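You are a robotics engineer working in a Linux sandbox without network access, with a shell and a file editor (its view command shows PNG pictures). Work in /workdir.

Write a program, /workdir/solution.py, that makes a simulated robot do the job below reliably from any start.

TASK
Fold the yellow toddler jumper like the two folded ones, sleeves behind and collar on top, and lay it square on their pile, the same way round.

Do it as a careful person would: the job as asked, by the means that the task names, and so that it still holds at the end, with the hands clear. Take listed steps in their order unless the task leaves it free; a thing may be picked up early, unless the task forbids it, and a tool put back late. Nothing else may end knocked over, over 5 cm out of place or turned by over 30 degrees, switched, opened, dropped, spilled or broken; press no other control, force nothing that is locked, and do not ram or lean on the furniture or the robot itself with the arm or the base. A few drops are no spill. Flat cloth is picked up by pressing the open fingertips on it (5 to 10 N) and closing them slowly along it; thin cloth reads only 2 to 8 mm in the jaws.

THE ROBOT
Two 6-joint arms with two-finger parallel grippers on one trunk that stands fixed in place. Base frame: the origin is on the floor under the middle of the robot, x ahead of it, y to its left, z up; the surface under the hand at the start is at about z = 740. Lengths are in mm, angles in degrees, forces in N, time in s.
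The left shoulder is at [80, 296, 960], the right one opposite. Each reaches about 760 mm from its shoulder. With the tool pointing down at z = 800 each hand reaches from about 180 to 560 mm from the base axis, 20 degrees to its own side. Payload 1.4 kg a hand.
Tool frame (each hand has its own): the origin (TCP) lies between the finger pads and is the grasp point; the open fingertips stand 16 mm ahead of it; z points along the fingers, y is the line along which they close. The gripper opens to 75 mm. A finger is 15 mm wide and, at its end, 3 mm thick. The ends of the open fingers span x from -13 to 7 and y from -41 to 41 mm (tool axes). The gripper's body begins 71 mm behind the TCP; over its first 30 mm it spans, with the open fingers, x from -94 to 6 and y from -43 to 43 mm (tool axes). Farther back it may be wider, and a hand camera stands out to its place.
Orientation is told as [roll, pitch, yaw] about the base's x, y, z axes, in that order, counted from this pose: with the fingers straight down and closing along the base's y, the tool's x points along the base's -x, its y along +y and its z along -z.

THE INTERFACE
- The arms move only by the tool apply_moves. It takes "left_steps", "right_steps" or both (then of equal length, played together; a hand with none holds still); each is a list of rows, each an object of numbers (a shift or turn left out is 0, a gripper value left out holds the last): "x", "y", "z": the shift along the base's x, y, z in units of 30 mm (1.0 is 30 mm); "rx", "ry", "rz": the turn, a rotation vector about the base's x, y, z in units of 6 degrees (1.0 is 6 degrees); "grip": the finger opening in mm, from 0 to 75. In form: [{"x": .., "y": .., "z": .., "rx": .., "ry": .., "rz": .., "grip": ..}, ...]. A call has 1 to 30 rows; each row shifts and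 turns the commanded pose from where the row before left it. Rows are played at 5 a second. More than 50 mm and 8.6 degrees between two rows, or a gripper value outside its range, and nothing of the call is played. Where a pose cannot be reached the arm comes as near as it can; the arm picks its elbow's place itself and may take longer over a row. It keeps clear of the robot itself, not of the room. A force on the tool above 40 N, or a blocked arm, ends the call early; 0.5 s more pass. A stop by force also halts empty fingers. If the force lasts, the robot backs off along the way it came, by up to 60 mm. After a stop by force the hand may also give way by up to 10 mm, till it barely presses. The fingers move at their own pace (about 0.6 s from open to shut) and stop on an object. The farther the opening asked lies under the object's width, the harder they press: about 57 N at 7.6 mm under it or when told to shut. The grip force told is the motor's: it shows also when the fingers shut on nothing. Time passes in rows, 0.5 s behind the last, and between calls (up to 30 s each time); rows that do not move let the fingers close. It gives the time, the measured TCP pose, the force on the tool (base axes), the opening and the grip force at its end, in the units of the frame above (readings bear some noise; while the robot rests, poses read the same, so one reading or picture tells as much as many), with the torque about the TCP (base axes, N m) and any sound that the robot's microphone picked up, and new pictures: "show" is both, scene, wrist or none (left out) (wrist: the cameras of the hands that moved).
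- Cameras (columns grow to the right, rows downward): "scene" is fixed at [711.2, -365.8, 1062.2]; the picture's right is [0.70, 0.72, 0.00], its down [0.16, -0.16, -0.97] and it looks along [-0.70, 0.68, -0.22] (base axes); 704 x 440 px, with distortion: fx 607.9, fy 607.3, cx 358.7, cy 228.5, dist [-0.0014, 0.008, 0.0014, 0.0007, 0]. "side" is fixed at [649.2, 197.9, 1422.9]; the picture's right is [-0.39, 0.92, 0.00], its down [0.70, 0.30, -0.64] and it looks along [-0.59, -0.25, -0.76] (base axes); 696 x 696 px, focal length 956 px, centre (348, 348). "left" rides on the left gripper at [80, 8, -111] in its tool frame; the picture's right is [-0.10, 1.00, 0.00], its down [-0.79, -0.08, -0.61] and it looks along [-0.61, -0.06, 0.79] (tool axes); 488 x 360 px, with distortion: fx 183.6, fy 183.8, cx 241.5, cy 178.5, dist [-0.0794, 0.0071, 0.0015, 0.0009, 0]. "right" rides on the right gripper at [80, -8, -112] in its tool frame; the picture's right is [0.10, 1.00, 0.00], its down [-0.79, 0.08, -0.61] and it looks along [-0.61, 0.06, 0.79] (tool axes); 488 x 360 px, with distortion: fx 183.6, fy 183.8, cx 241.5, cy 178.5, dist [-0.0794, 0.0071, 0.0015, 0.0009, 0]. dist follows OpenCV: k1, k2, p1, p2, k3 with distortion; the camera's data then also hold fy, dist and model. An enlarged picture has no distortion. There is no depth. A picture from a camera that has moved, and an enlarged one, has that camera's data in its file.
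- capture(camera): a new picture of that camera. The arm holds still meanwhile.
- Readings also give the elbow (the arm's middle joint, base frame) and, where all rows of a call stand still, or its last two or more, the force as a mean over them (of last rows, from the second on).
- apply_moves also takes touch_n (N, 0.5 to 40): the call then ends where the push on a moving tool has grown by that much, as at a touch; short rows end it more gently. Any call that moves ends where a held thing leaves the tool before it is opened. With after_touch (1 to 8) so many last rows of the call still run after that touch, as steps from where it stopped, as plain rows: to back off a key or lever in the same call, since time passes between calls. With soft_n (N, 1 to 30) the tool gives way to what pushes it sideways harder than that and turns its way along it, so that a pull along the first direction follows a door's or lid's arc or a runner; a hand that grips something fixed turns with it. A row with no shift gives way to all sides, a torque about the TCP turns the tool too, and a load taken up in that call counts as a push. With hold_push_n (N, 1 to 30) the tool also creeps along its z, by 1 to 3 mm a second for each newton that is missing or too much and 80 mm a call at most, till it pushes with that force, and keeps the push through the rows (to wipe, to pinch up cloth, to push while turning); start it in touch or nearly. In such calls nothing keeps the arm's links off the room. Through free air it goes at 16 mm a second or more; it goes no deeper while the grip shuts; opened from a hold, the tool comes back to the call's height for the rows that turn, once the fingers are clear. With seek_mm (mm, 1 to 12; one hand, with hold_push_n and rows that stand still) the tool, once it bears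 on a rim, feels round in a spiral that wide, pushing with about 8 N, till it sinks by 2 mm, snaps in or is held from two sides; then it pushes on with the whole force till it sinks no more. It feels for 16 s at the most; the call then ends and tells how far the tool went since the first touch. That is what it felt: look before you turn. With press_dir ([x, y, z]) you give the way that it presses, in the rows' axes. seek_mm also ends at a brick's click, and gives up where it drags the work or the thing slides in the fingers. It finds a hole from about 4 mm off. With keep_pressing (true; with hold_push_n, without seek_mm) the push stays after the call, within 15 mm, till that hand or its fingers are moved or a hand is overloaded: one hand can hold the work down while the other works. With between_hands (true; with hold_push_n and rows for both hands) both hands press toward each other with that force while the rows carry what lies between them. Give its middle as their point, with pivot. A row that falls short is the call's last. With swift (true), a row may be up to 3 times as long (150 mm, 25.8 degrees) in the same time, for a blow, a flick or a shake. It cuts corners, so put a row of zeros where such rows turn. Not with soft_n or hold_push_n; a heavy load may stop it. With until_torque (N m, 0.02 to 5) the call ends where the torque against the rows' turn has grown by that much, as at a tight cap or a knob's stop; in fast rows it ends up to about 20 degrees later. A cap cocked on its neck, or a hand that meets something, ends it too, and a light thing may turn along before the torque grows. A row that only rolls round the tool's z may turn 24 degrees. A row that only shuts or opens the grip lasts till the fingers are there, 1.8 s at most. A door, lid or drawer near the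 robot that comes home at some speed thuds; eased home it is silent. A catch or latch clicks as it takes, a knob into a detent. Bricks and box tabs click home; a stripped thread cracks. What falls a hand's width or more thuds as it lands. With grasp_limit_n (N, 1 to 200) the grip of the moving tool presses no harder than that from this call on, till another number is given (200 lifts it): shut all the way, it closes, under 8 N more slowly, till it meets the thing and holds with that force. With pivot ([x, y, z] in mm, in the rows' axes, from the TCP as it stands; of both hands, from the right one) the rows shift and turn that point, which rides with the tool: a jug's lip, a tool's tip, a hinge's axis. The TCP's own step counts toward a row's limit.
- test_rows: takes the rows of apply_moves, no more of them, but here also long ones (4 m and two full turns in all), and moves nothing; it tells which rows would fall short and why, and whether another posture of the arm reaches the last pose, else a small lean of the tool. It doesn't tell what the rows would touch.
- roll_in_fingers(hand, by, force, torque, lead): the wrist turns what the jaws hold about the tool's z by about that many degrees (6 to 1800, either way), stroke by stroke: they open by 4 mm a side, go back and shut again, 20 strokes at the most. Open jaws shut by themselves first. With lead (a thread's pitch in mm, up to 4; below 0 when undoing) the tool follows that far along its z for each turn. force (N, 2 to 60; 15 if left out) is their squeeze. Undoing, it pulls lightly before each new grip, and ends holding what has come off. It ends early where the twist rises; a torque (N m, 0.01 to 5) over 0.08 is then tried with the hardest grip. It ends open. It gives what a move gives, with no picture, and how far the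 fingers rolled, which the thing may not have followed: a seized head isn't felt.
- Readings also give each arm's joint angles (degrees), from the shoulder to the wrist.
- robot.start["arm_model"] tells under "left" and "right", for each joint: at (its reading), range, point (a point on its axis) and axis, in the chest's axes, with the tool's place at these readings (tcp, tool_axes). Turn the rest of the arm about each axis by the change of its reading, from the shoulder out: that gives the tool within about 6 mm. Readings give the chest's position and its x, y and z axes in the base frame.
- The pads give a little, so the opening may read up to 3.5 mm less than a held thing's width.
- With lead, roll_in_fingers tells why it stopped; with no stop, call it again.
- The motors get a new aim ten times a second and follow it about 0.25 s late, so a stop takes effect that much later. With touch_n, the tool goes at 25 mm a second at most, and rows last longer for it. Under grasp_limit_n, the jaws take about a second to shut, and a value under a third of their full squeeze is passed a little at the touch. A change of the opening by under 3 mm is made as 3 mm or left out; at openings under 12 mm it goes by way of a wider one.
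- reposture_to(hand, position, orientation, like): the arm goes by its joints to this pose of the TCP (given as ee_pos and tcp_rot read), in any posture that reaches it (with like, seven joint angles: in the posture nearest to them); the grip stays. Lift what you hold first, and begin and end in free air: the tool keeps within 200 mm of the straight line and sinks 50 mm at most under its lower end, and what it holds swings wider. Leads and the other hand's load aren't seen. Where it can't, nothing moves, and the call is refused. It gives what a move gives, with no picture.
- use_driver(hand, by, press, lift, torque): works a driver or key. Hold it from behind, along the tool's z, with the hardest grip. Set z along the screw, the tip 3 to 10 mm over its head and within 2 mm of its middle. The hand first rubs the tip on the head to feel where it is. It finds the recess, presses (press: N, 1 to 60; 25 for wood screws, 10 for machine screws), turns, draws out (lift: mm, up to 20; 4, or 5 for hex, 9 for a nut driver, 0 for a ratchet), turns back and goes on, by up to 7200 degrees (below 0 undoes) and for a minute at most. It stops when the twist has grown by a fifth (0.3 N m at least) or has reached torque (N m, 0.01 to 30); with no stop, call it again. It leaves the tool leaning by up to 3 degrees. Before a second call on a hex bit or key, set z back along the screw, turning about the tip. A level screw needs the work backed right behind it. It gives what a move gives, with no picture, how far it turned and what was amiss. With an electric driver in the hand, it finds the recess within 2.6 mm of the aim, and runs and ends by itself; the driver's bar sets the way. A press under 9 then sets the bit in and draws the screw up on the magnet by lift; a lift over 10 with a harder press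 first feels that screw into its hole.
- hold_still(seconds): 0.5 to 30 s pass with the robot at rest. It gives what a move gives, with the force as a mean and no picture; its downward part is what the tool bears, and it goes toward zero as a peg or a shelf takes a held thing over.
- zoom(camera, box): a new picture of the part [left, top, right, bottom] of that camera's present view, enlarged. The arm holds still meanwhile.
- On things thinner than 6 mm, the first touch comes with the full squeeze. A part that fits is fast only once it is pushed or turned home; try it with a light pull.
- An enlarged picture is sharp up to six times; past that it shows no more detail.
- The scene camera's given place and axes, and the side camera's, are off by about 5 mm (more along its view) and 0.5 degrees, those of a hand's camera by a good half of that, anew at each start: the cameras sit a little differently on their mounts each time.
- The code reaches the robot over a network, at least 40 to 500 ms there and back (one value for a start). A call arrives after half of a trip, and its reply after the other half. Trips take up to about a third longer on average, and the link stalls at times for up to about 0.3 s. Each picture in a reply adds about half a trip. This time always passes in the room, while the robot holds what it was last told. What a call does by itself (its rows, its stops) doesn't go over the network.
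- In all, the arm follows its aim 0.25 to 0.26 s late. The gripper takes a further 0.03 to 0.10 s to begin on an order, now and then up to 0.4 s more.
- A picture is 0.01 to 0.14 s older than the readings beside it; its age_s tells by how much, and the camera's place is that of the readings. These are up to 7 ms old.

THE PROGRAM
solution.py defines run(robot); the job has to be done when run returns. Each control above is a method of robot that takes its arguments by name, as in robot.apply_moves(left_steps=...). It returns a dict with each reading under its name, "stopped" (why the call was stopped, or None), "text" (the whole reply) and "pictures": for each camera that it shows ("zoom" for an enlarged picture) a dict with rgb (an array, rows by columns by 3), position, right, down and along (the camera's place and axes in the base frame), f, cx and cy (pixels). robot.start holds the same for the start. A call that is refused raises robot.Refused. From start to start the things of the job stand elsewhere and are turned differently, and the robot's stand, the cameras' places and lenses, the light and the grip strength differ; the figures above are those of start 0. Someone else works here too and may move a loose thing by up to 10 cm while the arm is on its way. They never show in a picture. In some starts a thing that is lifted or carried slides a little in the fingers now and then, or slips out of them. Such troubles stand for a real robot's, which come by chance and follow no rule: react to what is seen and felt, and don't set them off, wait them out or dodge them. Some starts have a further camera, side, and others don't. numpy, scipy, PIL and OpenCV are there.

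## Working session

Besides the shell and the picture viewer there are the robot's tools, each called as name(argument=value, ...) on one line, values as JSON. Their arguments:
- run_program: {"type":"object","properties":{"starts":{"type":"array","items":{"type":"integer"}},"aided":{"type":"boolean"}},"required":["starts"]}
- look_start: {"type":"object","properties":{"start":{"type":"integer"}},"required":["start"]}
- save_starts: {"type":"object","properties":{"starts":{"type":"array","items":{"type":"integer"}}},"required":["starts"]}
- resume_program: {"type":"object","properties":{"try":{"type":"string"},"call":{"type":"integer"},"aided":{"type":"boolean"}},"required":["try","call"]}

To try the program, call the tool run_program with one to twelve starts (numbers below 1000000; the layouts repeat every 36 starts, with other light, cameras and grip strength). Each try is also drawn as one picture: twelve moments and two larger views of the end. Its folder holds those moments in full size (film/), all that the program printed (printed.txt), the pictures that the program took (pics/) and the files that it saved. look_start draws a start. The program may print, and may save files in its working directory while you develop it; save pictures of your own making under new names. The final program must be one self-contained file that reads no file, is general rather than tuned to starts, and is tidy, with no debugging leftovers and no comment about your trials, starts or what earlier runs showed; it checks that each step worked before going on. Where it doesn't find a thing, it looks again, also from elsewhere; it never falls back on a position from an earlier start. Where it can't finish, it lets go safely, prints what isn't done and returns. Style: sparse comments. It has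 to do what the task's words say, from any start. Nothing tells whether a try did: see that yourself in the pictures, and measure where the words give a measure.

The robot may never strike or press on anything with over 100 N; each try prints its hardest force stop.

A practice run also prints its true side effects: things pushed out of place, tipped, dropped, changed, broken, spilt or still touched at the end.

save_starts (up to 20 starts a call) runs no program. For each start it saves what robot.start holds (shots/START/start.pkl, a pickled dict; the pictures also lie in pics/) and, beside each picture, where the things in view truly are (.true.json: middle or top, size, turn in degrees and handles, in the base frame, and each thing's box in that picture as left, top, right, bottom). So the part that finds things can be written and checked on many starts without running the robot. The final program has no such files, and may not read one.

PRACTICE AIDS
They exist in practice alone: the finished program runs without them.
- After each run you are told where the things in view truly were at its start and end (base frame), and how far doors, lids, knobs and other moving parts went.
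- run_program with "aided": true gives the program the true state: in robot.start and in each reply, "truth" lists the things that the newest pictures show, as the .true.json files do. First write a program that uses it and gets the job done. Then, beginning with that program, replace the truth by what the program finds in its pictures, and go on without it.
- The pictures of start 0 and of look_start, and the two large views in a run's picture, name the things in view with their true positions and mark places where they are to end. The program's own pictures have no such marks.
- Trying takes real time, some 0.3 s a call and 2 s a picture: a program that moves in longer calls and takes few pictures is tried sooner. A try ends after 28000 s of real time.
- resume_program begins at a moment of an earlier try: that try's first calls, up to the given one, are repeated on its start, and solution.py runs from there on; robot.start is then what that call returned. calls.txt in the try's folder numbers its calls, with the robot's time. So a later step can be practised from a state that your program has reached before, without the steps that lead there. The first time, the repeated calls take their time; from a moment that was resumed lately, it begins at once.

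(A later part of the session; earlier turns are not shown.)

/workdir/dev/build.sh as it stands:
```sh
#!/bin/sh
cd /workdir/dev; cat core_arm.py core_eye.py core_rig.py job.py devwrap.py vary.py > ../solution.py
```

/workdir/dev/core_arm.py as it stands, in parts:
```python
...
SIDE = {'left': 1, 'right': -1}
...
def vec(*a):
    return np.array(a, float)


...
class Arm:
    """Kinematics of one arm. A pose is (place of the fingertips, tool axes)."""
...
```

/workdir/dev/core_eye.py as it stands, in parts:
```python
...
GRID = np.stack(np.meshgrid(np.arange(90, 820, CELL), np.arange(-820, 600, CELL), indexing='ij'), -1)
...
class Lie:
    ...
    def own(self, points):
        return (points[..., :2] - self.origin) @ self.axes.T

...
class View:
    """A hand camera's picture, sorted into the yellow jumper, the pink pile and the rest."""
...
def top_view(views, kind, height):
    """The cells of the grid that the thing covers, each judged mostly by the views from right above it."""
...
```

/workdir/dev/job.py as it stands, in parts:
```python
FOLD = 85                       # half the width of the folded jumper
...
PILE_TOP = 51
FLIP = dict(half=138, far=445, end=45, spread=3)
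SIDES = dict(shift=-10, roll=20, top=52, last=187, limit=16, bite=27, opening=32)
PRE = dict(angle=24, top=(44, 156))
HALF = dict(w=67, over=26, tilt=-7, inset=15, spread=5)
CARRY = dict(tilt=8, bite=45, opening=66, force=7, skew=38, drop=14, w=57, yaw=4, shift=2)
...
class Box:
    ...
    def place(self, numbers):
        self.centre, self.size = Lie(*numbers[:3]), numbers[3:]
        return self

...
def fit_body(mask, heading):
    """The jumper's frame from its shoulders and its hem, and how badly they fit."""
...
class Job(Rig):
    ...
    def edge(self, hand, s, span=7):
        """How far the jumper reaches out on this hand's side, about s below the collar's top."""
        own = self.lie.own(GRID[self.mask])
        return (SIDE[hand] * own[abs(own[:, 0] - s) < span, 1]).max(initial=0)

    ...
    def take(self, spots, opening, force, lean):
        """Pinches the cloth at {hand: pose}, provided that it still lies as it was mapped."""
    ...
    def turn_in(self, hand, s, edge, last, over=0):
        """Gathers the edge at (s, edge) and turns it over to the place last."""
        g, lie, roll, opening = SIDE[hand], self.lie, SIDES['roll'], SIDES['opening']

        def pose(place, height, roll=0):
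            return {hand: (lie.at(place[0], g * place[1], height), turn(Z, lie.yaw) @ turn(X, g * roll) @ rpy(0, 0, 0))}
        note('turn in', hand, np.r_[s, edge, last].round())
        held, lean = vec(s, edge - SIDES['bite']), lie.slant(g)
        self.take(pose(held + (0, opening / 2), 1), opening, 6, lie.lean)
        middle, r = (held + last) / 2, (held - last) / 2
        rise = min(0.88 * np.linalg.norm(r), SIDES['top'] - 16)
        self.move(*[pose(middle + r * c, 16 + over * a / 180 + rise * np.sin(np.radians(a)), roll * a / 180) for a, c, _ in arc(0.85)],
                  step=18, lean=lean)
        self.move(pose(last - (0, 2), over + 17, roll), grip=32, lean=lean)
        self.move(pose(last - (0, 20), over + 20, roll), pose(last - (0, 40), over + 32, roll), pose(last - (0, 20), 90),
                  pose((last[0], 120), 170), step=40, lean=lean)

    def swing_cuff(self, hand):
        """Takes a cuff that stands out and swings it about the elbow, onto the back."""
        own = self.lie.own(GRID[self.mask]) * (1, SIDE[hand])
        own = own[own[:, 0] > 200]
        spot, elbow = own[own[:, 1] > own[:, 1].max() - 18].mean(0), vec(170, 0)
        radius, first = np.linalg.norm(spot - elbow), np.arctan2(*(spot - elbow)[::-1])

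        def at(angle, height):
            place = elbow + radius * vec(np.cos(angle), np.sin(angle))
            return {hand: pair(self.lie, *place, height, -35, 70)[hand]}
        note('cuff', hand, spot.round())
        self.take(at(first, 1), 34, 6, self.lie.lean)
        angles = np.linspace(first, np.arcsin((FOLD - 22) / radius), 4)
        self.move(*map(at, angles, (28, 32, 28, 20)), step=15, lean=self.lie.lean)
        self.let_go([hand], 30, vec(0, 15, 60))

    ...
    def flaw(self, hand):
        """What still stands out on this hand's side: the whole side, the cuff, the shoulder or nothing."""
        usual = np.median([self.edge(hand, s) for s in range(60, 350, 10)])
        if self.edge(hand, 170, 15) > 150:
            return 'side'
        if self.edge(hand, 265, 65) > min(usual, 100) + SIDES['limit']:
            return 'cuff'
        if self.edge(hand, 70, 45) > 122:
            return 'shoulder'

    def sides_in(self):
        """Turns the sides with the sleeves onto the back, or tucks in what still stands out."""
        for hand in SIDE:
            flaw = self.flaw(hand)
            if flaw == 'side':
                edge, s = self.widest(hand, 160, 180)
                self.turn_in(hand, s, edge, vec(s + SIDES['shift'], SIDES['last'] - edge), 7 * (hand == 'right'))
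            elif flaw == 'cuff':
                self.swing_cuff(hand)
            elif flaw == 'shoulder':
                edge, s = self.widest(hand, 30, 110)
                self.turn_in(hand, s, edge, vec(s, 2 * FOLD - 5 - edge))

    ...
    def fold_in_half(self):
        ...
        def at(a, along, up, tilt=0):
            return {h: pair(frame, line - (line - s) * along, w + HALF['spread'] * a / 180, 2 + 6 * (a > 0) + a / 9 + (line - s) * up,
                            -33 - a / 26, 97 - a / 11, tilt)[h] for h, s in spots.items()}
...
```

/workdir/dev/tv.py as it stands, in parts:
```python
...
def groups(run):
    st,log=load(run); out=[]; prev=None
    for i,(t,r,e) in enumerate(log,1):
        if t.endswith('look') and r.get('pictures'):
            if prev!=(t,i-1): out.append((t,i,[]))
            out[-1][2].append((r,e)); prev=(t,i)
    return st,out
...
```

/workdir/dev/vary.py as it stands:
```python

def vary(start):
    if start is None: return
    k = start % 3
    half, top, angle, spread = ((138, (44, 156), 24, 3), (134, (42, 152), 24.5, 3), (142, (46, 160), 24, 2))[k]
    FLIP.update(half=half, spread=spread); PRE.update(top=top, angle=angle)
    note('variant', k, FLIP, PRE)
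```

```bash
cd /workdir/dev && cat tv.py sheet.py | head -120; cat t37.py
```

```text
"""tv.py RUN starts tag[:index] halfwidth scale [height] -> calibrated ortho mosaics of runs of consecutive look calls"""
import sys,pickle,glob
from sheet import tile,label,load,bright,fit
exec(open('core_arm.py').read()+open('core_eye.py').read())
def groups(run):
    st,log=load(run); out=[]; prev=None
    for i,(t,r,e) in enumerate(log,1):
        if t.endswith('look') and r.get('pictures'):
            if prev!=(t,i-1): out.append((t,i,[]))
            out[-1][2].append((r,e)); prev=(t,i)
    return st,out
def ortho(st,items,height,half,scale,xr=(170,690),yc=None,overlay=True):
    arms={h:Arm(st['arm_model'][h],np.array(st['chest position'])) for h in SIDE}; white={}; views=[]
    acc=np.zeros(GRID.shape[:2]+(3,)); best=np.zeros(GRID.shape[:2])
    for r,e in items:
        for h in SIDE:
            if h in r['pictures']:
                arms[h].errors=np.r_[e[h],0,0,0][:15]; v=View(r,h,arms[h],white); views.append((v,r['pictures'][h]['rgb']/white[h]*190))
    m=top_view([v for v,_ in views],'jumper',height)
    P=GRID[m] if m.any() else GRID.reshape(-1,2)
    yc=(P[:,1].min()+P[:,1].max())/2 if yc is None else yc
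    if xr is None: c=(P[:,0].min()+P[:,0].max())/2; xr=(c-half,c+half)
    xs=np.arange(xr[1],xr[0],-scale); ys=np.arange(yc+half,yc-half,-scale)
    G=globals()['GRID']; globals()['GRID']=np.stack(np.meshgrid(xs,ys,indexing='ij'),-1)
    acc=np.zeros(GRID.shape[:2]+(3,)); best=np.zeros(GRID.shape[:2])
    for v,rgb in views:
        seen,steep=v.sample(np.dstack([rgb,v.known|ndimage.binary_closing(v.known,iterations=4)]),TABLE+height); w=(seen[...,3]>0.99)*steep
        k=w>best; acc[k]=seen[...,:3][k]; best=np.maximum(best,w)
    globals()['GRID']=G
    a=np.clip(acc,0,255).astype(np.uint8)
    for x in range(100,900,100):
        i=int((xr[1]-x)/scale); cv2.line(a,(0,i),(12,i),(0,90,255),1); cv2.putText(a,str(x),(14,i+4),0,0.4,(0,90,255),1)
    for y in range(-900,900,100):
        j=int((yc+half-y)/scale); cv2.line(a,(j,0),(j,12),(0,90,255),1); cv2.putText(a,str(y),(j+2,22),0,0.4,(0,90,255),1)
    if overlay:
        for x,y in rim_of(m)[::3]: cv2.circle(a,(int((yc+half-y)/scale),int((xr[1]-x)/scale)),0,(255,0,0),-1)
    return a
if __name__=='__main__':
    n,starts,tags=sys.argv[1],sys.argv[2].split(','),sys.argv[3].split(',')
    half,scale=float(sys.argv[4]),float(sys.argv[5]); height=float(sys.argv[6]) if len(sys.argv)>6 else 5
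    ims=[]
    for s in starts:
        st,gs=groups(f'{n}_start{s}')
        for tag in tags:
            tag,_,k=tag.partition(':'); sel=[g for g in gs if tag in g[0]]
            if k: sel=sel[int(k):][:1]
            for t,i,items in sel:
                small=any(w in t for w in('packet','pile'))
                ims.append(label(ortho(st,items,68 if 'check_pile' in t else 18 if 'packet' in t else height,half,scale,None if small or len(sys.argv)>7 else (170,690)),f'{s} #{i} {t.split("/")[0]}'))
    tile(ims,1990)
import sys, pickle, numpy as np, cv2
from vis import *
def sheet(run, cams=('scene','side','left','right','zoom'), sel=None, H=300, W=1900, name='a', tags=None):
    st,log=pickle.load(open(f'/workdir/runs/{run}/log.pkl','rb'))
    ims=[]
    for i,(tag,r,c) in enumerate(log,1):
        if sel and not sel(i): continue
        if tags and not any(t in tag for t in tags): continue
        for cam in cams:
            if cam in r.get('pictures',{}):
                a=bright(r['pictures'][cam]['rgb'],150)
                a=cv2.resize(a,(int(a.shape[1]*H/a.shape[0]),H),interpolation=cv2.INTER_AREA)
                cv2.putText(a,f'{i} {tag} {cam}',(3,14),0,0.5,(255,0,0),2); ims.append(a)
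    tile(ims,W,name)
def tile(ims,W=1900,name='a'):
    H=max(a.shape[0] for a in ims)
    rows=[];x=W
    for a in ims:
        if x+a.shape[1]>W: rows.append(np.zeros((H,W,3),np.uint8)); x=0
        rows[-1][:a.shape[0],x:x+a.shape[1]]=a; x+=a.shape[1]+2
    save(name,np.vstack(rows))
if __name__=='__main__':
    import glob,os
    run=os.path.basename(sorted(glob.glob(f'/workdir/runs/{sys.argv[1]}*'))[-1])
    cams=sys.argv[2].split(',') if len(sys.argv)>2 else ('scene','side','left','right','zoom')
    H=int(sys.argv[3]) if len(sys.argv)>3 else 290
    lo,hi=(int(sys.argv[4]),int(sys.argv[5])) if len(sys.argv)>5 else (0,9999)
    sheet(run,cams,H=H,sel=lambda i:lo<=i<=hi)
def load(run):
    return pickle.load(open(f'/workdir/runs/{run}/log.pkl','rb'))
def pics(run,tag,cam):
    return [r['pictures'][cam] for t,r,c in load(run)[1] if t==tag and cam in r.get('pictures',{})]
def fit(a,H): return cv2.resize(a,(int(a.shape[1]*H/a.shape[0]),H),interpolation=cv2.INTER_AREA)
def label(a,t):
    a=np.ascontiguousarray(a); cv2.putText(a,t,(3,a.shape[0]-6),0,0.5,(255,0,0),2); return a
import sys
from sheet import *
n=sys.argv[1]; ims=[]
for s in sys.argv[2].split(','):
    log=load(f'{n}_start{s}')[1]
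    seq=[(i,r) for i,(t,r,c) in enumerate(log,1) if t.startswith(sys.argv[3]) and t.endswith('look') and r.get('pictures')]
    if not seq: continue
    i,r=seq[int(sys.argv[4])]
    a=bright(r['pictures']['right']['rgb'],150)[::-1,::-1]
    hsv=cv2.cvtColor(np.ascontiguousarray(a),cv2.COLOR_RGB2HSV); m=(hsv[...,1]>110)&(hsv[...,0]>12)&(hsv[...,0]<32)&(hsv[...,2]>70)
    lab,k=__import__('scipy.ndimage').ndimage.label(m); m=lab==1+np.bincount(lab.ravel())[1:].argmax()
    v,u=np.nonzero(m); a=a[max(v.min()-15,0):v.max()+25,max(u.min()-20,0):u.max()+20]
    ims.append(label(fit(np.ascontiguousarray(a),int(sys.argv[5]) if len(sys.argv)>5 else 330),f'{s} #{i}'))
tile(ims,1990)
```

```bash
cd /workdir/dev && cp job.py job_029.py && cat > t43.py <<'E'
"""side profiles of the strips: t43.py RUN starts"""
import sys,numpy as np
from tv import groups
exec(open('core_arm.py').read()+open('core_eye.py').read()+open('core_rig.py').read()+open('job.py').read())
note=lambda *a:None
def mask_of(st,items,height):
    arms={h:Arm(st['arm_model'][h],np.array(st['chest position'])) for h in SIDE}; white={}; views=[]
    for r,e in items:
        for h in SIDE:
            if h in r['pictures']:
                arms[h].errors=np.r_[e[h],0,0,0][:15]; views.append(View(r,h,arms[h],white))
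    return top_view(views,'jumper',height)
if __name__=='__main__':
  for s in sys.argv[2].split(','):
    st,gs=groups(f'{sys.argv[1]}_start{s}')
    sel=[g for g in gs if 'survey' in g[0]]
    m=mask_of(st,sel[3][2],8); lie,_=fit_body(m,12); own=lie.own(GRID[m])
    out=[]
    for g in (1,-1):
        e=np.array([(g*own[abs(own[:,0]-q)<4,1]).max(initial=0) for q in range(40,350,5)])
        b=e-ndimage.grey_opening(e,15,mode='nearest')
        out.append('%s bump %.0f at %d'%(e[::6].round().astype(int),b[28:].max(),40+5*(28+b[28:].argmax())))
    print(s,*out)
E
python3 t43.py 029 84,85,86,87,88,89,90,91,92,93,94,95;  python3 t43.py 028 36,37,38,39,40,41,42,43,45,46,47,48
```

```text
84 [ 97  94  90  87  90  92  92  93  96  99 101] bump 3 at 345 [ 92  93  90  88  87  90  93  93  94  98 100] bump 3 at 340
85 [ 83  83  81  83  85  87  89  94  96 100 105] bump 5 at 340 [94 94 93 88 91 91 92 91 91 93 93] bump 2 at 215
86 [88 84 82 77 78 78 82 93 89 86 87] bump 7 at 245 [85 86 85 81 82 84 83 82 84 83 83] bump 2 at 190
87 [ 87  87  84  79  82  82  84  88  92  96 100] bump 4 at 340 [88 89 86 85 87 87 87 88 89 90 92] bump 2 at 320
88 [89 91 88 84 85 87 90 89 93 95 97] bump 3 at 345 [83 86 86 82 84 86 87 93 90 91 95] bump 5 at 255
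89 [ 91  88  86  86  86  90  92 102  96  95  99] bump 10 at 235 [87 85 86 84 84 85 86 97 90 86 85] bump 13 at 235
90 [83 86 82 80 81 82 84 87 91 95 96] bump 2 at 340 [ 98 100  98  95  99 100 114 110 103 106 109] bump 10 at 215
91 [103  98  93  89  91  93  93  94  98 101 103] bump 3 at 345 [85 86 85 83 84 85 84 98 87 85 89] bump 14 at 250
92 [91 88 89 86 87 90 90 90 94 97 98] bump 1 at 330 [85 85 83 82 79 81 84 85 85 86 88] bump 3 at 345
93 [ 90  88  86  86  89  92  92  92  96  99 102] bump 3 at 335 [83 86 86 82 83 85 84 84 85 86 86] bump 2 at 345
94 [101 112  99  94  94  97  96  98  98 100 102] bump 2 at 340 [102 101  97  94  95  94  94  95  93  94  95] bump 2 at 250
95 [91 87 81 78 79 80 82 84 87 89 90] bump 2 at 340 [ 90  94  90  88  91  91  90 118 109  94  93] bump 24 at 250
36 [106 106 103  98  95  95  93  92  89  89  90] bump 2 at 345 [86 86 85 81 83 84 86 87 92 91 92] bump 6 at 260
37 [92 93 83 82 84 85 86 87 89 90 92] bump 2 at 340 [ 84  87  88  86  84  85  87  98 110  94  97] bump 16 at 280
38 [102  96  86  86  91  95  98  99 101 103 106] bump 3 at 345 [83 84 80 80 81 81 83 82 83 83 84] bump 2 at 345
39 [ 89  86  84  83  85  88  92  93  97 100 104] bump 4 at 340 [81 80 83 77 75 76 78 79 79 80 80] bump 2 at 265
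40 [94 88 88 83 85 87 89 90 94 97 99] bump 3 at 345 [76 77 78 77 77 80 83 85 86 88 90] bump 3 at 335
41 [ 82  84  83  82  85  88  93 103  96  98 100] bump 9 at 240 [80 87 84 81 82 85 87 86 87 88 89] bump 2 at 345
42 [84 84 80 77 78 78 81 85 88 91 95] bump 4 at 340 [102 104 101  99  98  99  97  97  96  96  99] bump 3 at 345
43 [85 84 81 80 81 81 83 84 86 89 93] bump 4 at 340 [87 87 88 86 86 87 86 87 89 89 90] bump 3 at 345
45 [89 83 81 79 81 81 82 85 87 91 92] bump 2 at 320 [80 81 81 79 78 80 83 84 85 87 88] bump 2 at 345
46 [95 93 91 80 80 80 82 88 87 83 83] bump 10 at 260 [ 82  85  84  84  83  84  90 114 102  91  95] bump 25 at 235
47 [85 80 83 79 80 82 86 85 89 92 93] bump 3 at 345 [94 96 94 94 94 96 95 95 95 94 95] bump 2 at 320
48 [90 86 81 78 79 81 82 83 87 91 96] bump 5 at 345 [91 91 87 86 86 87 87 85 84 86 85] bump 4 at 300
```

```bash
cd /workdir/dev && python3 - <<'E'
import re
t=open('job.py').read()
t=t.replace("FLIP = dict(half=138,","FLIP = dict(half=130,").replace("SIDES = dict(shift=-10, roll=20, top=52, last=187, limit=16, bite=27, opening=32)","SIDES = dict(shift={'left': -17, 'right': -12}, roll=20, top=52, last=183, limit=8.5, bite=27, opening=32)")
t=t.replace("PRE = dict(angle=24, top=(44, 156))","PRE = dict(angle=25, top=(40, 148))").replace("HALF = dict(w=67, over=26, tilt=-7, inset=15, spread=5)","HALF = dict(w=67, over=33, tilt=-7, inset=15, spread=5, aside=5)")
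t=t.replace("""        self.take(pose(held + (0, opening / 2), 1), opening, 6, lie.lean)
""","""        self.take(pose(held + (0, opening / 2), 1), opening, 6, lie.lean)
        if self.state[hand + '_grip_width'] < 2.7:    # only the upper layer is held, and the lower one will lag
            last = last - (0, 22)
""")
old=t[t.index("    def swing_cuff"):t.index("        radius, first = np.linalg.norm(spot - elbow)")]
new='''    def bump(self, hand):
        """The highest bump on the lower half of this hand's side: its height and its place."""
        along = np.arange(100, 350, 5)
        edges = np.array([self.edge(hand, s, 4) for s in along])
        heights = (edges - ndimage.grey_opening(edges, 15, mode='nearest')) * (along > 190) * (along < 325)
        crest = heights >= heights.max() - 5
        return heights.max(), vec(along[crest].mean(), edges[crest].max())

    def swing_cuff(self, hand):
        """Takes a cuff that stands out and swings it about the elbow, onto the back."""
        spot, elbow = self.bump(hand)[1] + (6, -16), vec(170, 0)
'''
t=t.replace(old,new)
t=t.replace("np.arcsin((FOLD - 22) / radius)","np.arcsin(min((FOLD - 30) / radius, 1))")
t=t.replace("""        usual = np.median([self.edge(hand, s) for s in range(60, 350, 10)])
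""","").replace("if self.edge(hand, 265, 65) > min(usual, 100) + SIDES['limit']:","if self.bump(hand)[0] > SIDES['limit']:")
t=t.replace("vec(s + SIDES['shift'], SIDES","vec(s + SIDES['shift'][hand], SIDES")
t=t.replace("w + HALF['spread'] * a / 180, 2 + 6","w + (HALF['spread'] + SIDE[h] * HALF['aside']) * a / 180, 3 + 5")
open('job.py','w').write(t)
open('vary.py','w').write('''

def vary(start):
    if start is None: return
    k = start % 3
    half, top, angle = ((130, (40, 148), 25), (132, (43, 154), 23), (127, (40, 148), 25))[k]
    FLIP.update(half=half); PRE.update(top=top, angle=angle)
    SIDES['shift']['left'] = (-14, -20)[start // 3 % 2]
    note('variant', k, SIDES['shift']['left'], FLIP, PRE)
''')
E
diff job_029.py job.py; ./build.sh; V=1 python3 fake.py 0 15 2>&1 | tail -8
```

```text
6,9c6,9
< FLIP = dict(half=138, far=445, end=45, spread=3)
< SIDES = dict(shift=-10, roll=20, top=52, last=187, limit=16, bite=27, opening=32)
< PRE = dict(angle=24, top=(44, 156))
< HALF = dict(w=67, over=26, tilt=-7, inset=15, spread=5)
---
> FLIP = dict(half=130, far=445, end=45, spread=3)
> SIDES = dict(shift={'left': -17, 'right': -12}, roll=20, top=52, last=183, limit=8.5, bite=27, opening=32)
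> PRE = dict(angle=25, top=(40, 148))
> HALF = dict(w=67, over=33, tilt=-7, inset=15, spread=5, aside=5)
207a208,209
>         if self.state[hand + '_grip_width'] < 2.7:    # only the upper layer is held, and the lower one will lag
>             last = last - (0, 22)
215a218,225
>     def bump(self, hand):
>         """The highest bump on the lower half of this hand's side: its height and its place."""
>         along = np.arange(100, 350, 5)
>         edges = np.array([self.edge(hand, s, 4) for s in along])
>         heights = (edges - ndimage.grey_opening(edges, 15, mode='nearest')) * (along > 190) * (along < 325)
>         crest = heights >= heights.max() - 5
>         return heights.max(), vec(along[crest].mean(), edges[crest].max())
> 
218,220c228
<         own = self.lie.own(GRID[self.mask]) * (1, SIDE[hand])
<         own = own[own[:, 0] > 200]
<         spot, elbow = own[own[:, 1] > own[:, 1].max() - 18].mean(0), vec(170, 0)
---
>         spot, elbow = self.bump(hand)[1] + (6, -16), vec(170, 0)
228c236
<         angles = np.linspace(first, np.arcsin((FOLD - 22) / radius), 4)
---
>         angles = np.linspace(first, np.arcsin(min((FOLD - 30) / radius, 1)), 4)
237d244
<         usual = np.median([self.edge(hand, s) for s in range(60, 350, 10)])
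240c247
<         if self.edge(hand, 265, 65) > min(usual, 100) + SIDES['limit']:
---
>         if self.bump(hand)[0] > SIDES['limit']:
251c258
<                 self.turn_in(hand, s, edge, vec(s + SIDES['shift'], SIDES['last'] - edge), 7 * (hand == 'right'))
---
>                 self.turn_in(hand, s, edge, vec(s + SIDES['shift'][hand], SIDES['last'] - edge), 7 * (hand == 'right'))
272c279
<             return {h: pair(frame, line - (line - s) * along, w + HALF['spread'] * a / 180, 2 + 6 * (a > 0) + a / 9 + (line - s) * up,
---
>             return {h: pair(frame, line - (line - s) * along, w + (HALF['spread'] + SIDE[h] * HALF['aside']) * a / 180, 3 + 5 * (a > 0) + a / 9 + (line - s) * up,
NOTE clamp 4
NOTE pile moved? 66 [0.8 1.1]
NOTE end 30 50
NOTE on pile middle [ 408. -603.] yaw 0.1 size 190 x 185 out 1 off [5. 0.]
start 0
  time 203 calls 81
start 15
  time 207 calls 81
```

run_program(starts=[96,97,98,99,100,101,102,103,104,105,106,107], aided=true)

```text
start 96: the program ran to its end; ended at 200 s after 82 calls; force stops 0; side effects: none; picture: runs/030_start96/film.png
truly, at the start (base frame, mm): yellow toddler jumper middle [413.0, 0.0, 742.0], its own corners (two of the hem, then the upper outer ends) [[312.0, 353.0, 746.0], [312.0, -353.0, 746.0], [555.0, -165.0, 741.0], [555.0, 164.0, 741.0]], the middle of its top edge [596.0, 0.0, 742.0], 100% lying open; folded toddler jumper middle [352.0, -504.0, 778.0], turned -89.0 degrees; folded toddler jumper middle [346.0, -497.0, 753.0], turned -91.0 degrees
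truly, at the end (base frame, mm): yellow toddler jumper middle [338.0, -503.0, 806.0], its own corners (two of the hem, then the upper outer ends) [[361.0, -483.0, 805.0], [332.0, -588.0, 808.0], [414.0, -547.0, 803.0], [427.0, -449.0, 800.0]], the middle of its top edge [446.0, -507.0, 789.0], 23% lying open; folded toddler jumper middle [352.0, -504.0, 778.0], turned -89.0 degrees; folded toddler jumper middle [346.0, -497.0, 753.0], turned -91.0 degrees; green muslin middle [408.0, -801.0, 758.0], its own corners [[396.0, -804.0, 741.0], [370.0, -882.0, 741.0], [476.0, -855.0, 741.0], [507.0, -723.0, 741.0]], 29% lying open

start 97: the program ran to its end; ended at 224 s after 93 calls; force stops 0; side effects: none; picture: runs/030_start97/film.png
truly, at the start (base frame, mm): yellow toddler jumper middle [363.0, -100.0, 742.0], its own corners (two of the hem, then the upper outer ends) [[262.0, 253.0, 746.0], [262.0, -453.0, 746.0], [505.0, -264.0, 741.0], [505.0, 64.0, 741.0]], the middle of its top edge [546.0, -100.0, 742.0], 100% lying open; folded toddler jumper middle [302.0, -604.0, 778.0], turned -89.0 degrees; folded toddler jumper middle [296.0, -597.0, 753.0], turned -91.0 degrees
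truly, at the end (base frame, mm): yellow toddler jumper middle [287.0, -604.0, 806.0], its own corners (two of the hem, then the upper outer ends) [[326.0, -571.0, 795.0], [286.0, -694.0, 807.0], [361.0, -653.0, 800.0], [359.0, -556.0, 801.0]], the middle of its top edge [391.0, -602.0, 795.0], 23% lying open; folded toddler jumper middle [302.0, -604.0, 778.0], turned -89.0 degrees; folded toddler jumper middle [296.0, -597.0, 753.0], turned -91.0 degrees; green muslin middle [358.0, -901.0, 758.0], its own corners [[346.0, -904.0, 741.0], [320.0, -982.0, 741.0], [426.0, -955.0, 741.0], [457.0, -823.0, 741.0]], 29% lying open

start 98: the program ran to its end; ended at 202 s after 82 calls; force stops 0; side effects: none; picture: runs/030_start98/film.png
truly, at the start (base frame, mm): yellow toddler jumper middle [463.0, -50.0, 742.0], its own corners (two of the hem, then the upper outer ends) [[362.0, 303.0, 746.0], [362.0, -403.0, 746.0], [605.0, -215.0, 741.0], [605.0, 114.0, 741.0]], the middle of its top edge [646.0, -50.0, 742.0], 100% lying open; folded toddler jumper middle [402.0, -554.0, 778.0], turned -89.0 degrees; folded toddler jumper middle [396.0, -547.0, 753.0], turned -91.0 degrees
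truly, at the end (base frame, mm): yellow toddler jumper middle [385.0, -553.0, 804.0], its own corners (two of the hem, then the upper outer ends) [[415.0, -519.0, 797.0], [437.0, -602.0, 799.0], [469.0, -601.0, 805.0], [458.0, -483.0, 801.0]], the middle of its top edge [491.0, -553.0, 795.0], 24% lying open; folded toddler jumper middle [402.0, -554.0, 778.0], turned -89.0 degrees; folded toddler jumper middle [396.0, -547.0, 753.0], turned -91.0 degrees; green muslin middle [458.0, -851.0, 758.0], its own corners [[446.0, -854.0, 741.0], [420.0, -932.0, 741.0], [526.0, -905.0, 741.0], [557.0, -773.0, 741.0]], 29% lying open

start 99: the program ran to its end; ended at 220 s after 90 calls; force stops 0; side effects: wren jumper is still touched; picture: runs/030_start99/film.png
truly, at the start (base frame, mm): yellow toddler jumper middle [363.0, 50.0, 742.0], its own corners (two of the hem, then the upper outer ends) [[262.0, 403.0, 746.0], [262.0, -303.0, 746.0], [505.0, -114.0, 741.0], [505.0, 214.0, 741.0]], the middle of its top edge [546.0, 50.0, 742.0], 100% lying open; folded toddler jumper middle [302.0, -454.0, 778.0], turned -89.0 degrees; folded toddler jumper middle [296.0, -447.0, 753.0], turned -91.0 degrees
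truly, at the end (base frame, mm): yellow toddler jumper middle [281.0, -446.0, 804.0], its own corners (two of the hem, then the upper outer ends) [[290.0, -366.0, 808.0], [320.0, -470.0, 797.0], [362.0, -489.0, 801.0], [359.0, -412.0, 802.0]], the middle of its top edge [385.0, -449.0, 793.0], 23% lying open; folded toddler jumper middle [302.0, -454.0, 778.0], turned -89.0 degrees; folded toddler jumper middle [296.0, -447.0, 753.0], turned -91.0 degrees; green muslin middle [358.0, -751.0, 758.0], its own corners [[346.0, -754.0, 741.0], [320.0, -832.0, 741.0], [426.0, -805.0, 741.0], [457.0, -673.0, 741.0]], 29% lying open
FAILED 80 Stopped('out of reach') ['lay_on_pile', 'move', 'play', 'play']

start 100: the program ran to its end; ended at 232 s after 93 calls; force stops 0; side effects: none; picture: runs/030_start100/film.png
truly, at the start (base frame, mm): yellow toddler jumper middle [463.0, 50.0, 742.0], its own corners (two of the hem, then the upper outer ends) [[362.0, 403.0, 746.0], [362.0, -303.0, 746.0], [605.0, -115.0, 741.0], [605.0, 214.0, 741.0]], the middle of its top edge [646.0, 50.0, 742.0], 100% lying open; folded toddler jumper middle [402.0, -454.0, 778.0], turned -89.0 degrees; folded toddler jumper middle [396.0, -447.0, 753.0], turned -91.0 degrees
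truly, at the end (base frame, mm): yellow toddler jumper middle [385.0, -457.0, 805.0], its own corners (two of the hem, then the upper outer ends) [[397.0, -370.0, 807.0], [422.0, -509.0, 801.0], [462.0, -514.0, 800.0], [454.0, -424.0, 800.0]], the middle of its top edge [483.0, -464.0, 799.0], 23% lying open; folded toddler jumper middle [402.0, -454.0, 778.0], turned -89.0 degrees; folded toddler jumper middle [396.0, -447.0, 753.0], turned -91.0 degrees; green muslin middle [458.0, -751.0, 758.0], its own corners [[446.0, -754.0, 741.0], [420.0, -832.0, 741.0], [526.0, -805.0, 741.0], [557.0, -673.0, 741.0]], 29% lying open

start 101: the program ran to its end; ended at 220 s after 82 calls; force stops 0; side effects: none; picture: runs/030_start101/film.png
truly, at the start (base frame, mm): yellow toddler jumper middle [413.0, -50.0, 742.0], its own corners (two of the hem, then the upper outer ends) [[312.0, 303.0, 746.0], [312.0, -403.0, 746.0], [555.0, -215.0, 741.0], [555.0, 114.0, 741.0]], the middle of its top edge [596.0, -50.0, 742.0], 100% lying open; folded toddler jumper middle [352.0, -554.0, 778.0], turned -89.0 degrees; folded toddler jumper middle [346.0, -547.0, 753.0], turned -91.0 degrees
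truly, at the end (base frame, mm): yellow toddler jumper middle [325.0, -550.0, 805.0], its own corners (two of the hem, then the upper outer ends) [[354.0, -485.0, 806.0], [364.0, -596.0, 797.0], [401.0, -598.0, 805.0], [398.0, -509.0, 800.0]], the middle of its top edge [422.0, -561.0, 805.0], 22% lying open; folded toddler jumper middle [352.0, -554.0, 778.0], turned -89.0 degrees; folded toddler jumper middle [346.0, -547.0, 753.0], turned -91.0 degrees; green muslin middle [408.0, -851.0, 758.0], its own corners [[396.0, -854.0, 741.0], [370.0, -932.0, 741.0], [476.0, -905.0, 741.0], [507.0, -773.0, 741.0]], 29% lying open

start 102: the program ran to its end; ended at 221 s after 82 calls; force stops 0; side effects: none; picture: runs/030_start102/film.png
truly, at the start (base frame, mm): yellow toddler jumper middle [363.0, -50.0, 742.0], its own corners (two of the hem, then the upper outer ends) [[262.0, 303.0, 746.0], [262.0, -403.0, 746.0], [505.0, -214.0, 741.0], [505.0, 114.0, 741.0]], the middle of its top edge [546.0, -50.0, 742.0], 100% lying open; folded toddler jumper middle [302.0, -554.0, 778.0], turned -89.0 degrees; folded toddler jumper middle [296.0, -547.0, 753.0], turned -91.0 degrees
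truly, at the end (base frame, mm): yellow toddler jumper middle [283.0, -557.0, 805.0], its own corners (two of the hem, then the upper outer ends) [[312.0, -533.0, 796.0], [274.0, -648.0, 805.0], [358.0, -615.0, 801.0], [367.0, -515.0, 799.0]], the middle of its top edge [393.0, -556.0, 792.0], 24% lying open; folded toddler jumper middle [302.0, -554.0, 778.0], turned -89.0 degrees; folded toddler jumper middle [296.0, -547.0, 753.0], turned -91.0 degrees; green muslin middle [358.0, -851.0, 758.0], its own corners [[346.0, -854.0, 741.0], [320.0, -932.0, 741.0], [426.0, -905.0, 741.0], [457.0, -773.0, 741.0]], 29% lying open

start 103: the program ran to its end; ended at 214 s after 86 calls; force stops 0; side effects: none; picture: runs/030_start103/film.png
truly, at the start (base frame, mm): yellow toddler jumper middle [363.0, 50.0, 742.0], its own corners (two of the hem, then the upper outer ends) [[262.0, 403.0, 746.0], [262.0, -303.0, 746.0], [505.0, -114.0, 741.0], [505.0, 214.0, 741.0]], the middle of its top edge [546.0, 50.0, 742.0], 100% lying open; folded toddler jumper middle [302.0, -454.0, 778.0], turned -89.0 degrees; folded toddler jumper middle [296.0, -446.0, 753.0], turned -91.0 degrees
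truly, at the end (base frame, mm): yellow toddler jumper middle [280.0, -450.0, 804.0], its own corners (two of the hem, then the upper outer ends) [[325.0, -397.0, 799.0], [326.0, -495.0, 798.0], [352.0, -510.0, 805.0], [350.0, -410.0, 800.0]], the middle of its top edge [379.0, -457.0, 805.0], 23% lying open; folded toddler jumper middle [301.0, -454.0, 778.0], turned -89.0 degrees; folded toddler jumper middle [296.0, -446.0, 753.0], turned -91.0 degrees; green muslin middle [358.0, -751.0, 758.0], its own corners [[346.0, -753.0, 741.0], [320.0, -832.0, 741.0], [426.0, -805.0, 741.0], [457.0, -673.0, 741.0]], 29% lying open

start 104: the program ran to its end; ended at 234 s after 93 calls; force stops 0; side effects: none; picture: runs/030_start104/film.png
truly, at the start (base frame, mm): yellow toddler jumper middle [463.0, 50.0, 742.0], its own corners (two of the hem, then the upper outer ends) [[362.0, 403.0, 746.0], [362.0, -303.0, 746.0], [605.0, -115.0, 741.0], [605.0, 214.0, 741.0]], the middle of its top edge [646.0, 50.0, 742.0], 100% lying open; folded toddler jumper middle [402.0, -454.0, 778.0], turned -89.0 degrees; folded toddler jumper middle [396.0, -447.0, 753.0], turned -91.0 degrees
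truly, at the end (base frame, mm): yellow toddler jumper middle [376.0, -457.0, 804.0], its own corners (two of the hem, then the upper outer ends) [[398.0, -438.0, 798.0], [429.0, -495.0, 800.0], [458.0, -519.0, 806.0], [448.0, -391.0, 802.0]], the middle of its top edge [476.0, -458.0, 797.0], 23% lying open; folded toddler jumper middle [397.0, -454.0, 778.0], turned -89.0 degrees; folded toddler jumper middle [392.0, -447.0, 753.0], turned -92.0 degrees; green muslin middle [458.0, -751.0, 758.0], its own corners [[446.0, -754.0, 741.0], [420.0, -832.0, 741.0], [526.0, -805.0, 741.0], [557.0, -673.0, 741.0]], 29% lying open
pick_up was cut short: the fingers did not shut evenly on the fold

start 105: the program ran to its end; ended at 235 s after 93 calls; force stops 0; side effects: none; picture: runs/030_start105/film.png
truly, at the start (base frame, mm): yellow toddler jumper middle [413.0, -50.0, 742.0], its own corners (two of the hem, then the upper outer ends) [[312.0, 303.0, 746.0], [312.0, -403.0, 746.0], [555.0, -215.0, 741.0], [555.0, 114.0, 741.0]], the middle of its top edge [596.0, -50.0, 742.0], 100% lying open
truly, at the end (base frame, mm): yellow toddler jumper middle [333.0, -556.0, 806.0], its own corners (two of the hem, then the upper outer ends) [[339.0, -483.0, 807.0], [339.0, -648.0, 797.0], [411.0, -598.0, 801.0], [397.0, -512.0, 800.0]], the middle of its top edge [435.0, -562.0, 796.0], 22% lying open; folded toddler jumper middle [352.0, -554.0, 778.0], turned -89.0 degrees; folded toddler jumper middle [346.0, -547.0, 753.0], turned -91.0 degrees; green muslin middle [408.0, -851.0, 758.0], its own corners [[396.0, -854.0, 741.0], [370.0, -932.0, 741.0], [476.0, -905.0, 741.0], [507.0, -773.0, 741.0]], 29% lying open

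start 106: the program ran to its end; ended at 275 s after 104 calls; force stops 0; side effects: none; picture: runs/030_start106/film.png
truly, at the start (base frame, mm): yellow toddler jumper middle [363.0, -50.0, 742.0], its own corners (two of the hem, then the upper outer ends) [[262.0, 303.0, 746.0], [262.0, -403.0, 746.0], [505.0, -214.0, 741.0], [505.0, 114.0, 741.0]], the middle of its top edge [546.0, -50.0, 742.0], 100% lying open; folded toddler jumper middle [302.0, -554.0, 778.0], turned -89.0 degrees; folded toddler jumper middle [296.0, -547.0, 753.0], turned -91.0 degrees
truly, at the end (base frame, mm): yellow toddler jumper middle [285.0, -555.0, 805.0], its own corners (two of the hem, then the upper outer ends) [[284.0, -467.0, 811.0], [333.0, -619.0, 805.0], [362.0, -595.0, 804.0], [364.0, -520.0, 799.0]], the middle of its top edge [386.0, -569.0, 797.0], 23% lying open; folded toddler jumper middle [302.0, -554.0, 778.0], turned -89.0 degrees; folded toddler jumper middle [296.0, -547.0, 753.0], turned -91.0 degrees; green muslin middle [358.0, -851.0, 758.0], its own corners [[346.0, -854.0, 741.0], [320.0, -932.0, 741.0], [426.0, -905.0, 741.0], [457.0, -773.0, 741.0]], 29% lying open
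pick_up was cut short: the fingers did not shut evenly on the fold

start 107: the program ran to its end; ended at 218 s after 93 calls; force stops 0; side effects: none; picture: runs/030_start107/film.png
truly, at the start (base frame, mm): yellow toddler jumper middle [363.0, -50.0, 742.0], its own corners (two of the hem, then the upper outer ends) [[262.0, 303.0, 746.0], [262.0, -403.0, 746.0], [505.0, -214.0, 741.0], [505.0, 114.0, 741.0]], the middle of its top edge [546.0, -50.0, 742.0], 100% lying open; folded toddler jumper middle [302.0, -554.0, 778.0], turned -89.0 degrees; folded toddler jumper middle [296.0, -547.0, 753.0], turned -91.0 degrees
truly, at the end (base frame, mm): yellow toddler jumper middle [282.0, -548.0, 805.0], its own corners (two of the hem, then the upper outer ends) [[322.0, -477.0, 811.0], [282.0, -640.0, 810.0], [361.0, -594.0, 803.0], [346.0, -488.0, 802.0]], the middle of its top edge [377.0, -543.0, 798.0], 23% lying open; folded toddler jumper middle [296.0, -547.0, 753.0], turned -91.0 degrees; green muslin middle [358.0, -851.0, 758.0], its own corners [[346.0, -854.0, 741.0], [320.0, -932.0, 741.0], [426.0, -905.0, 741.0], [457.0, -773.0, 741.0]], 29% lying open
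```

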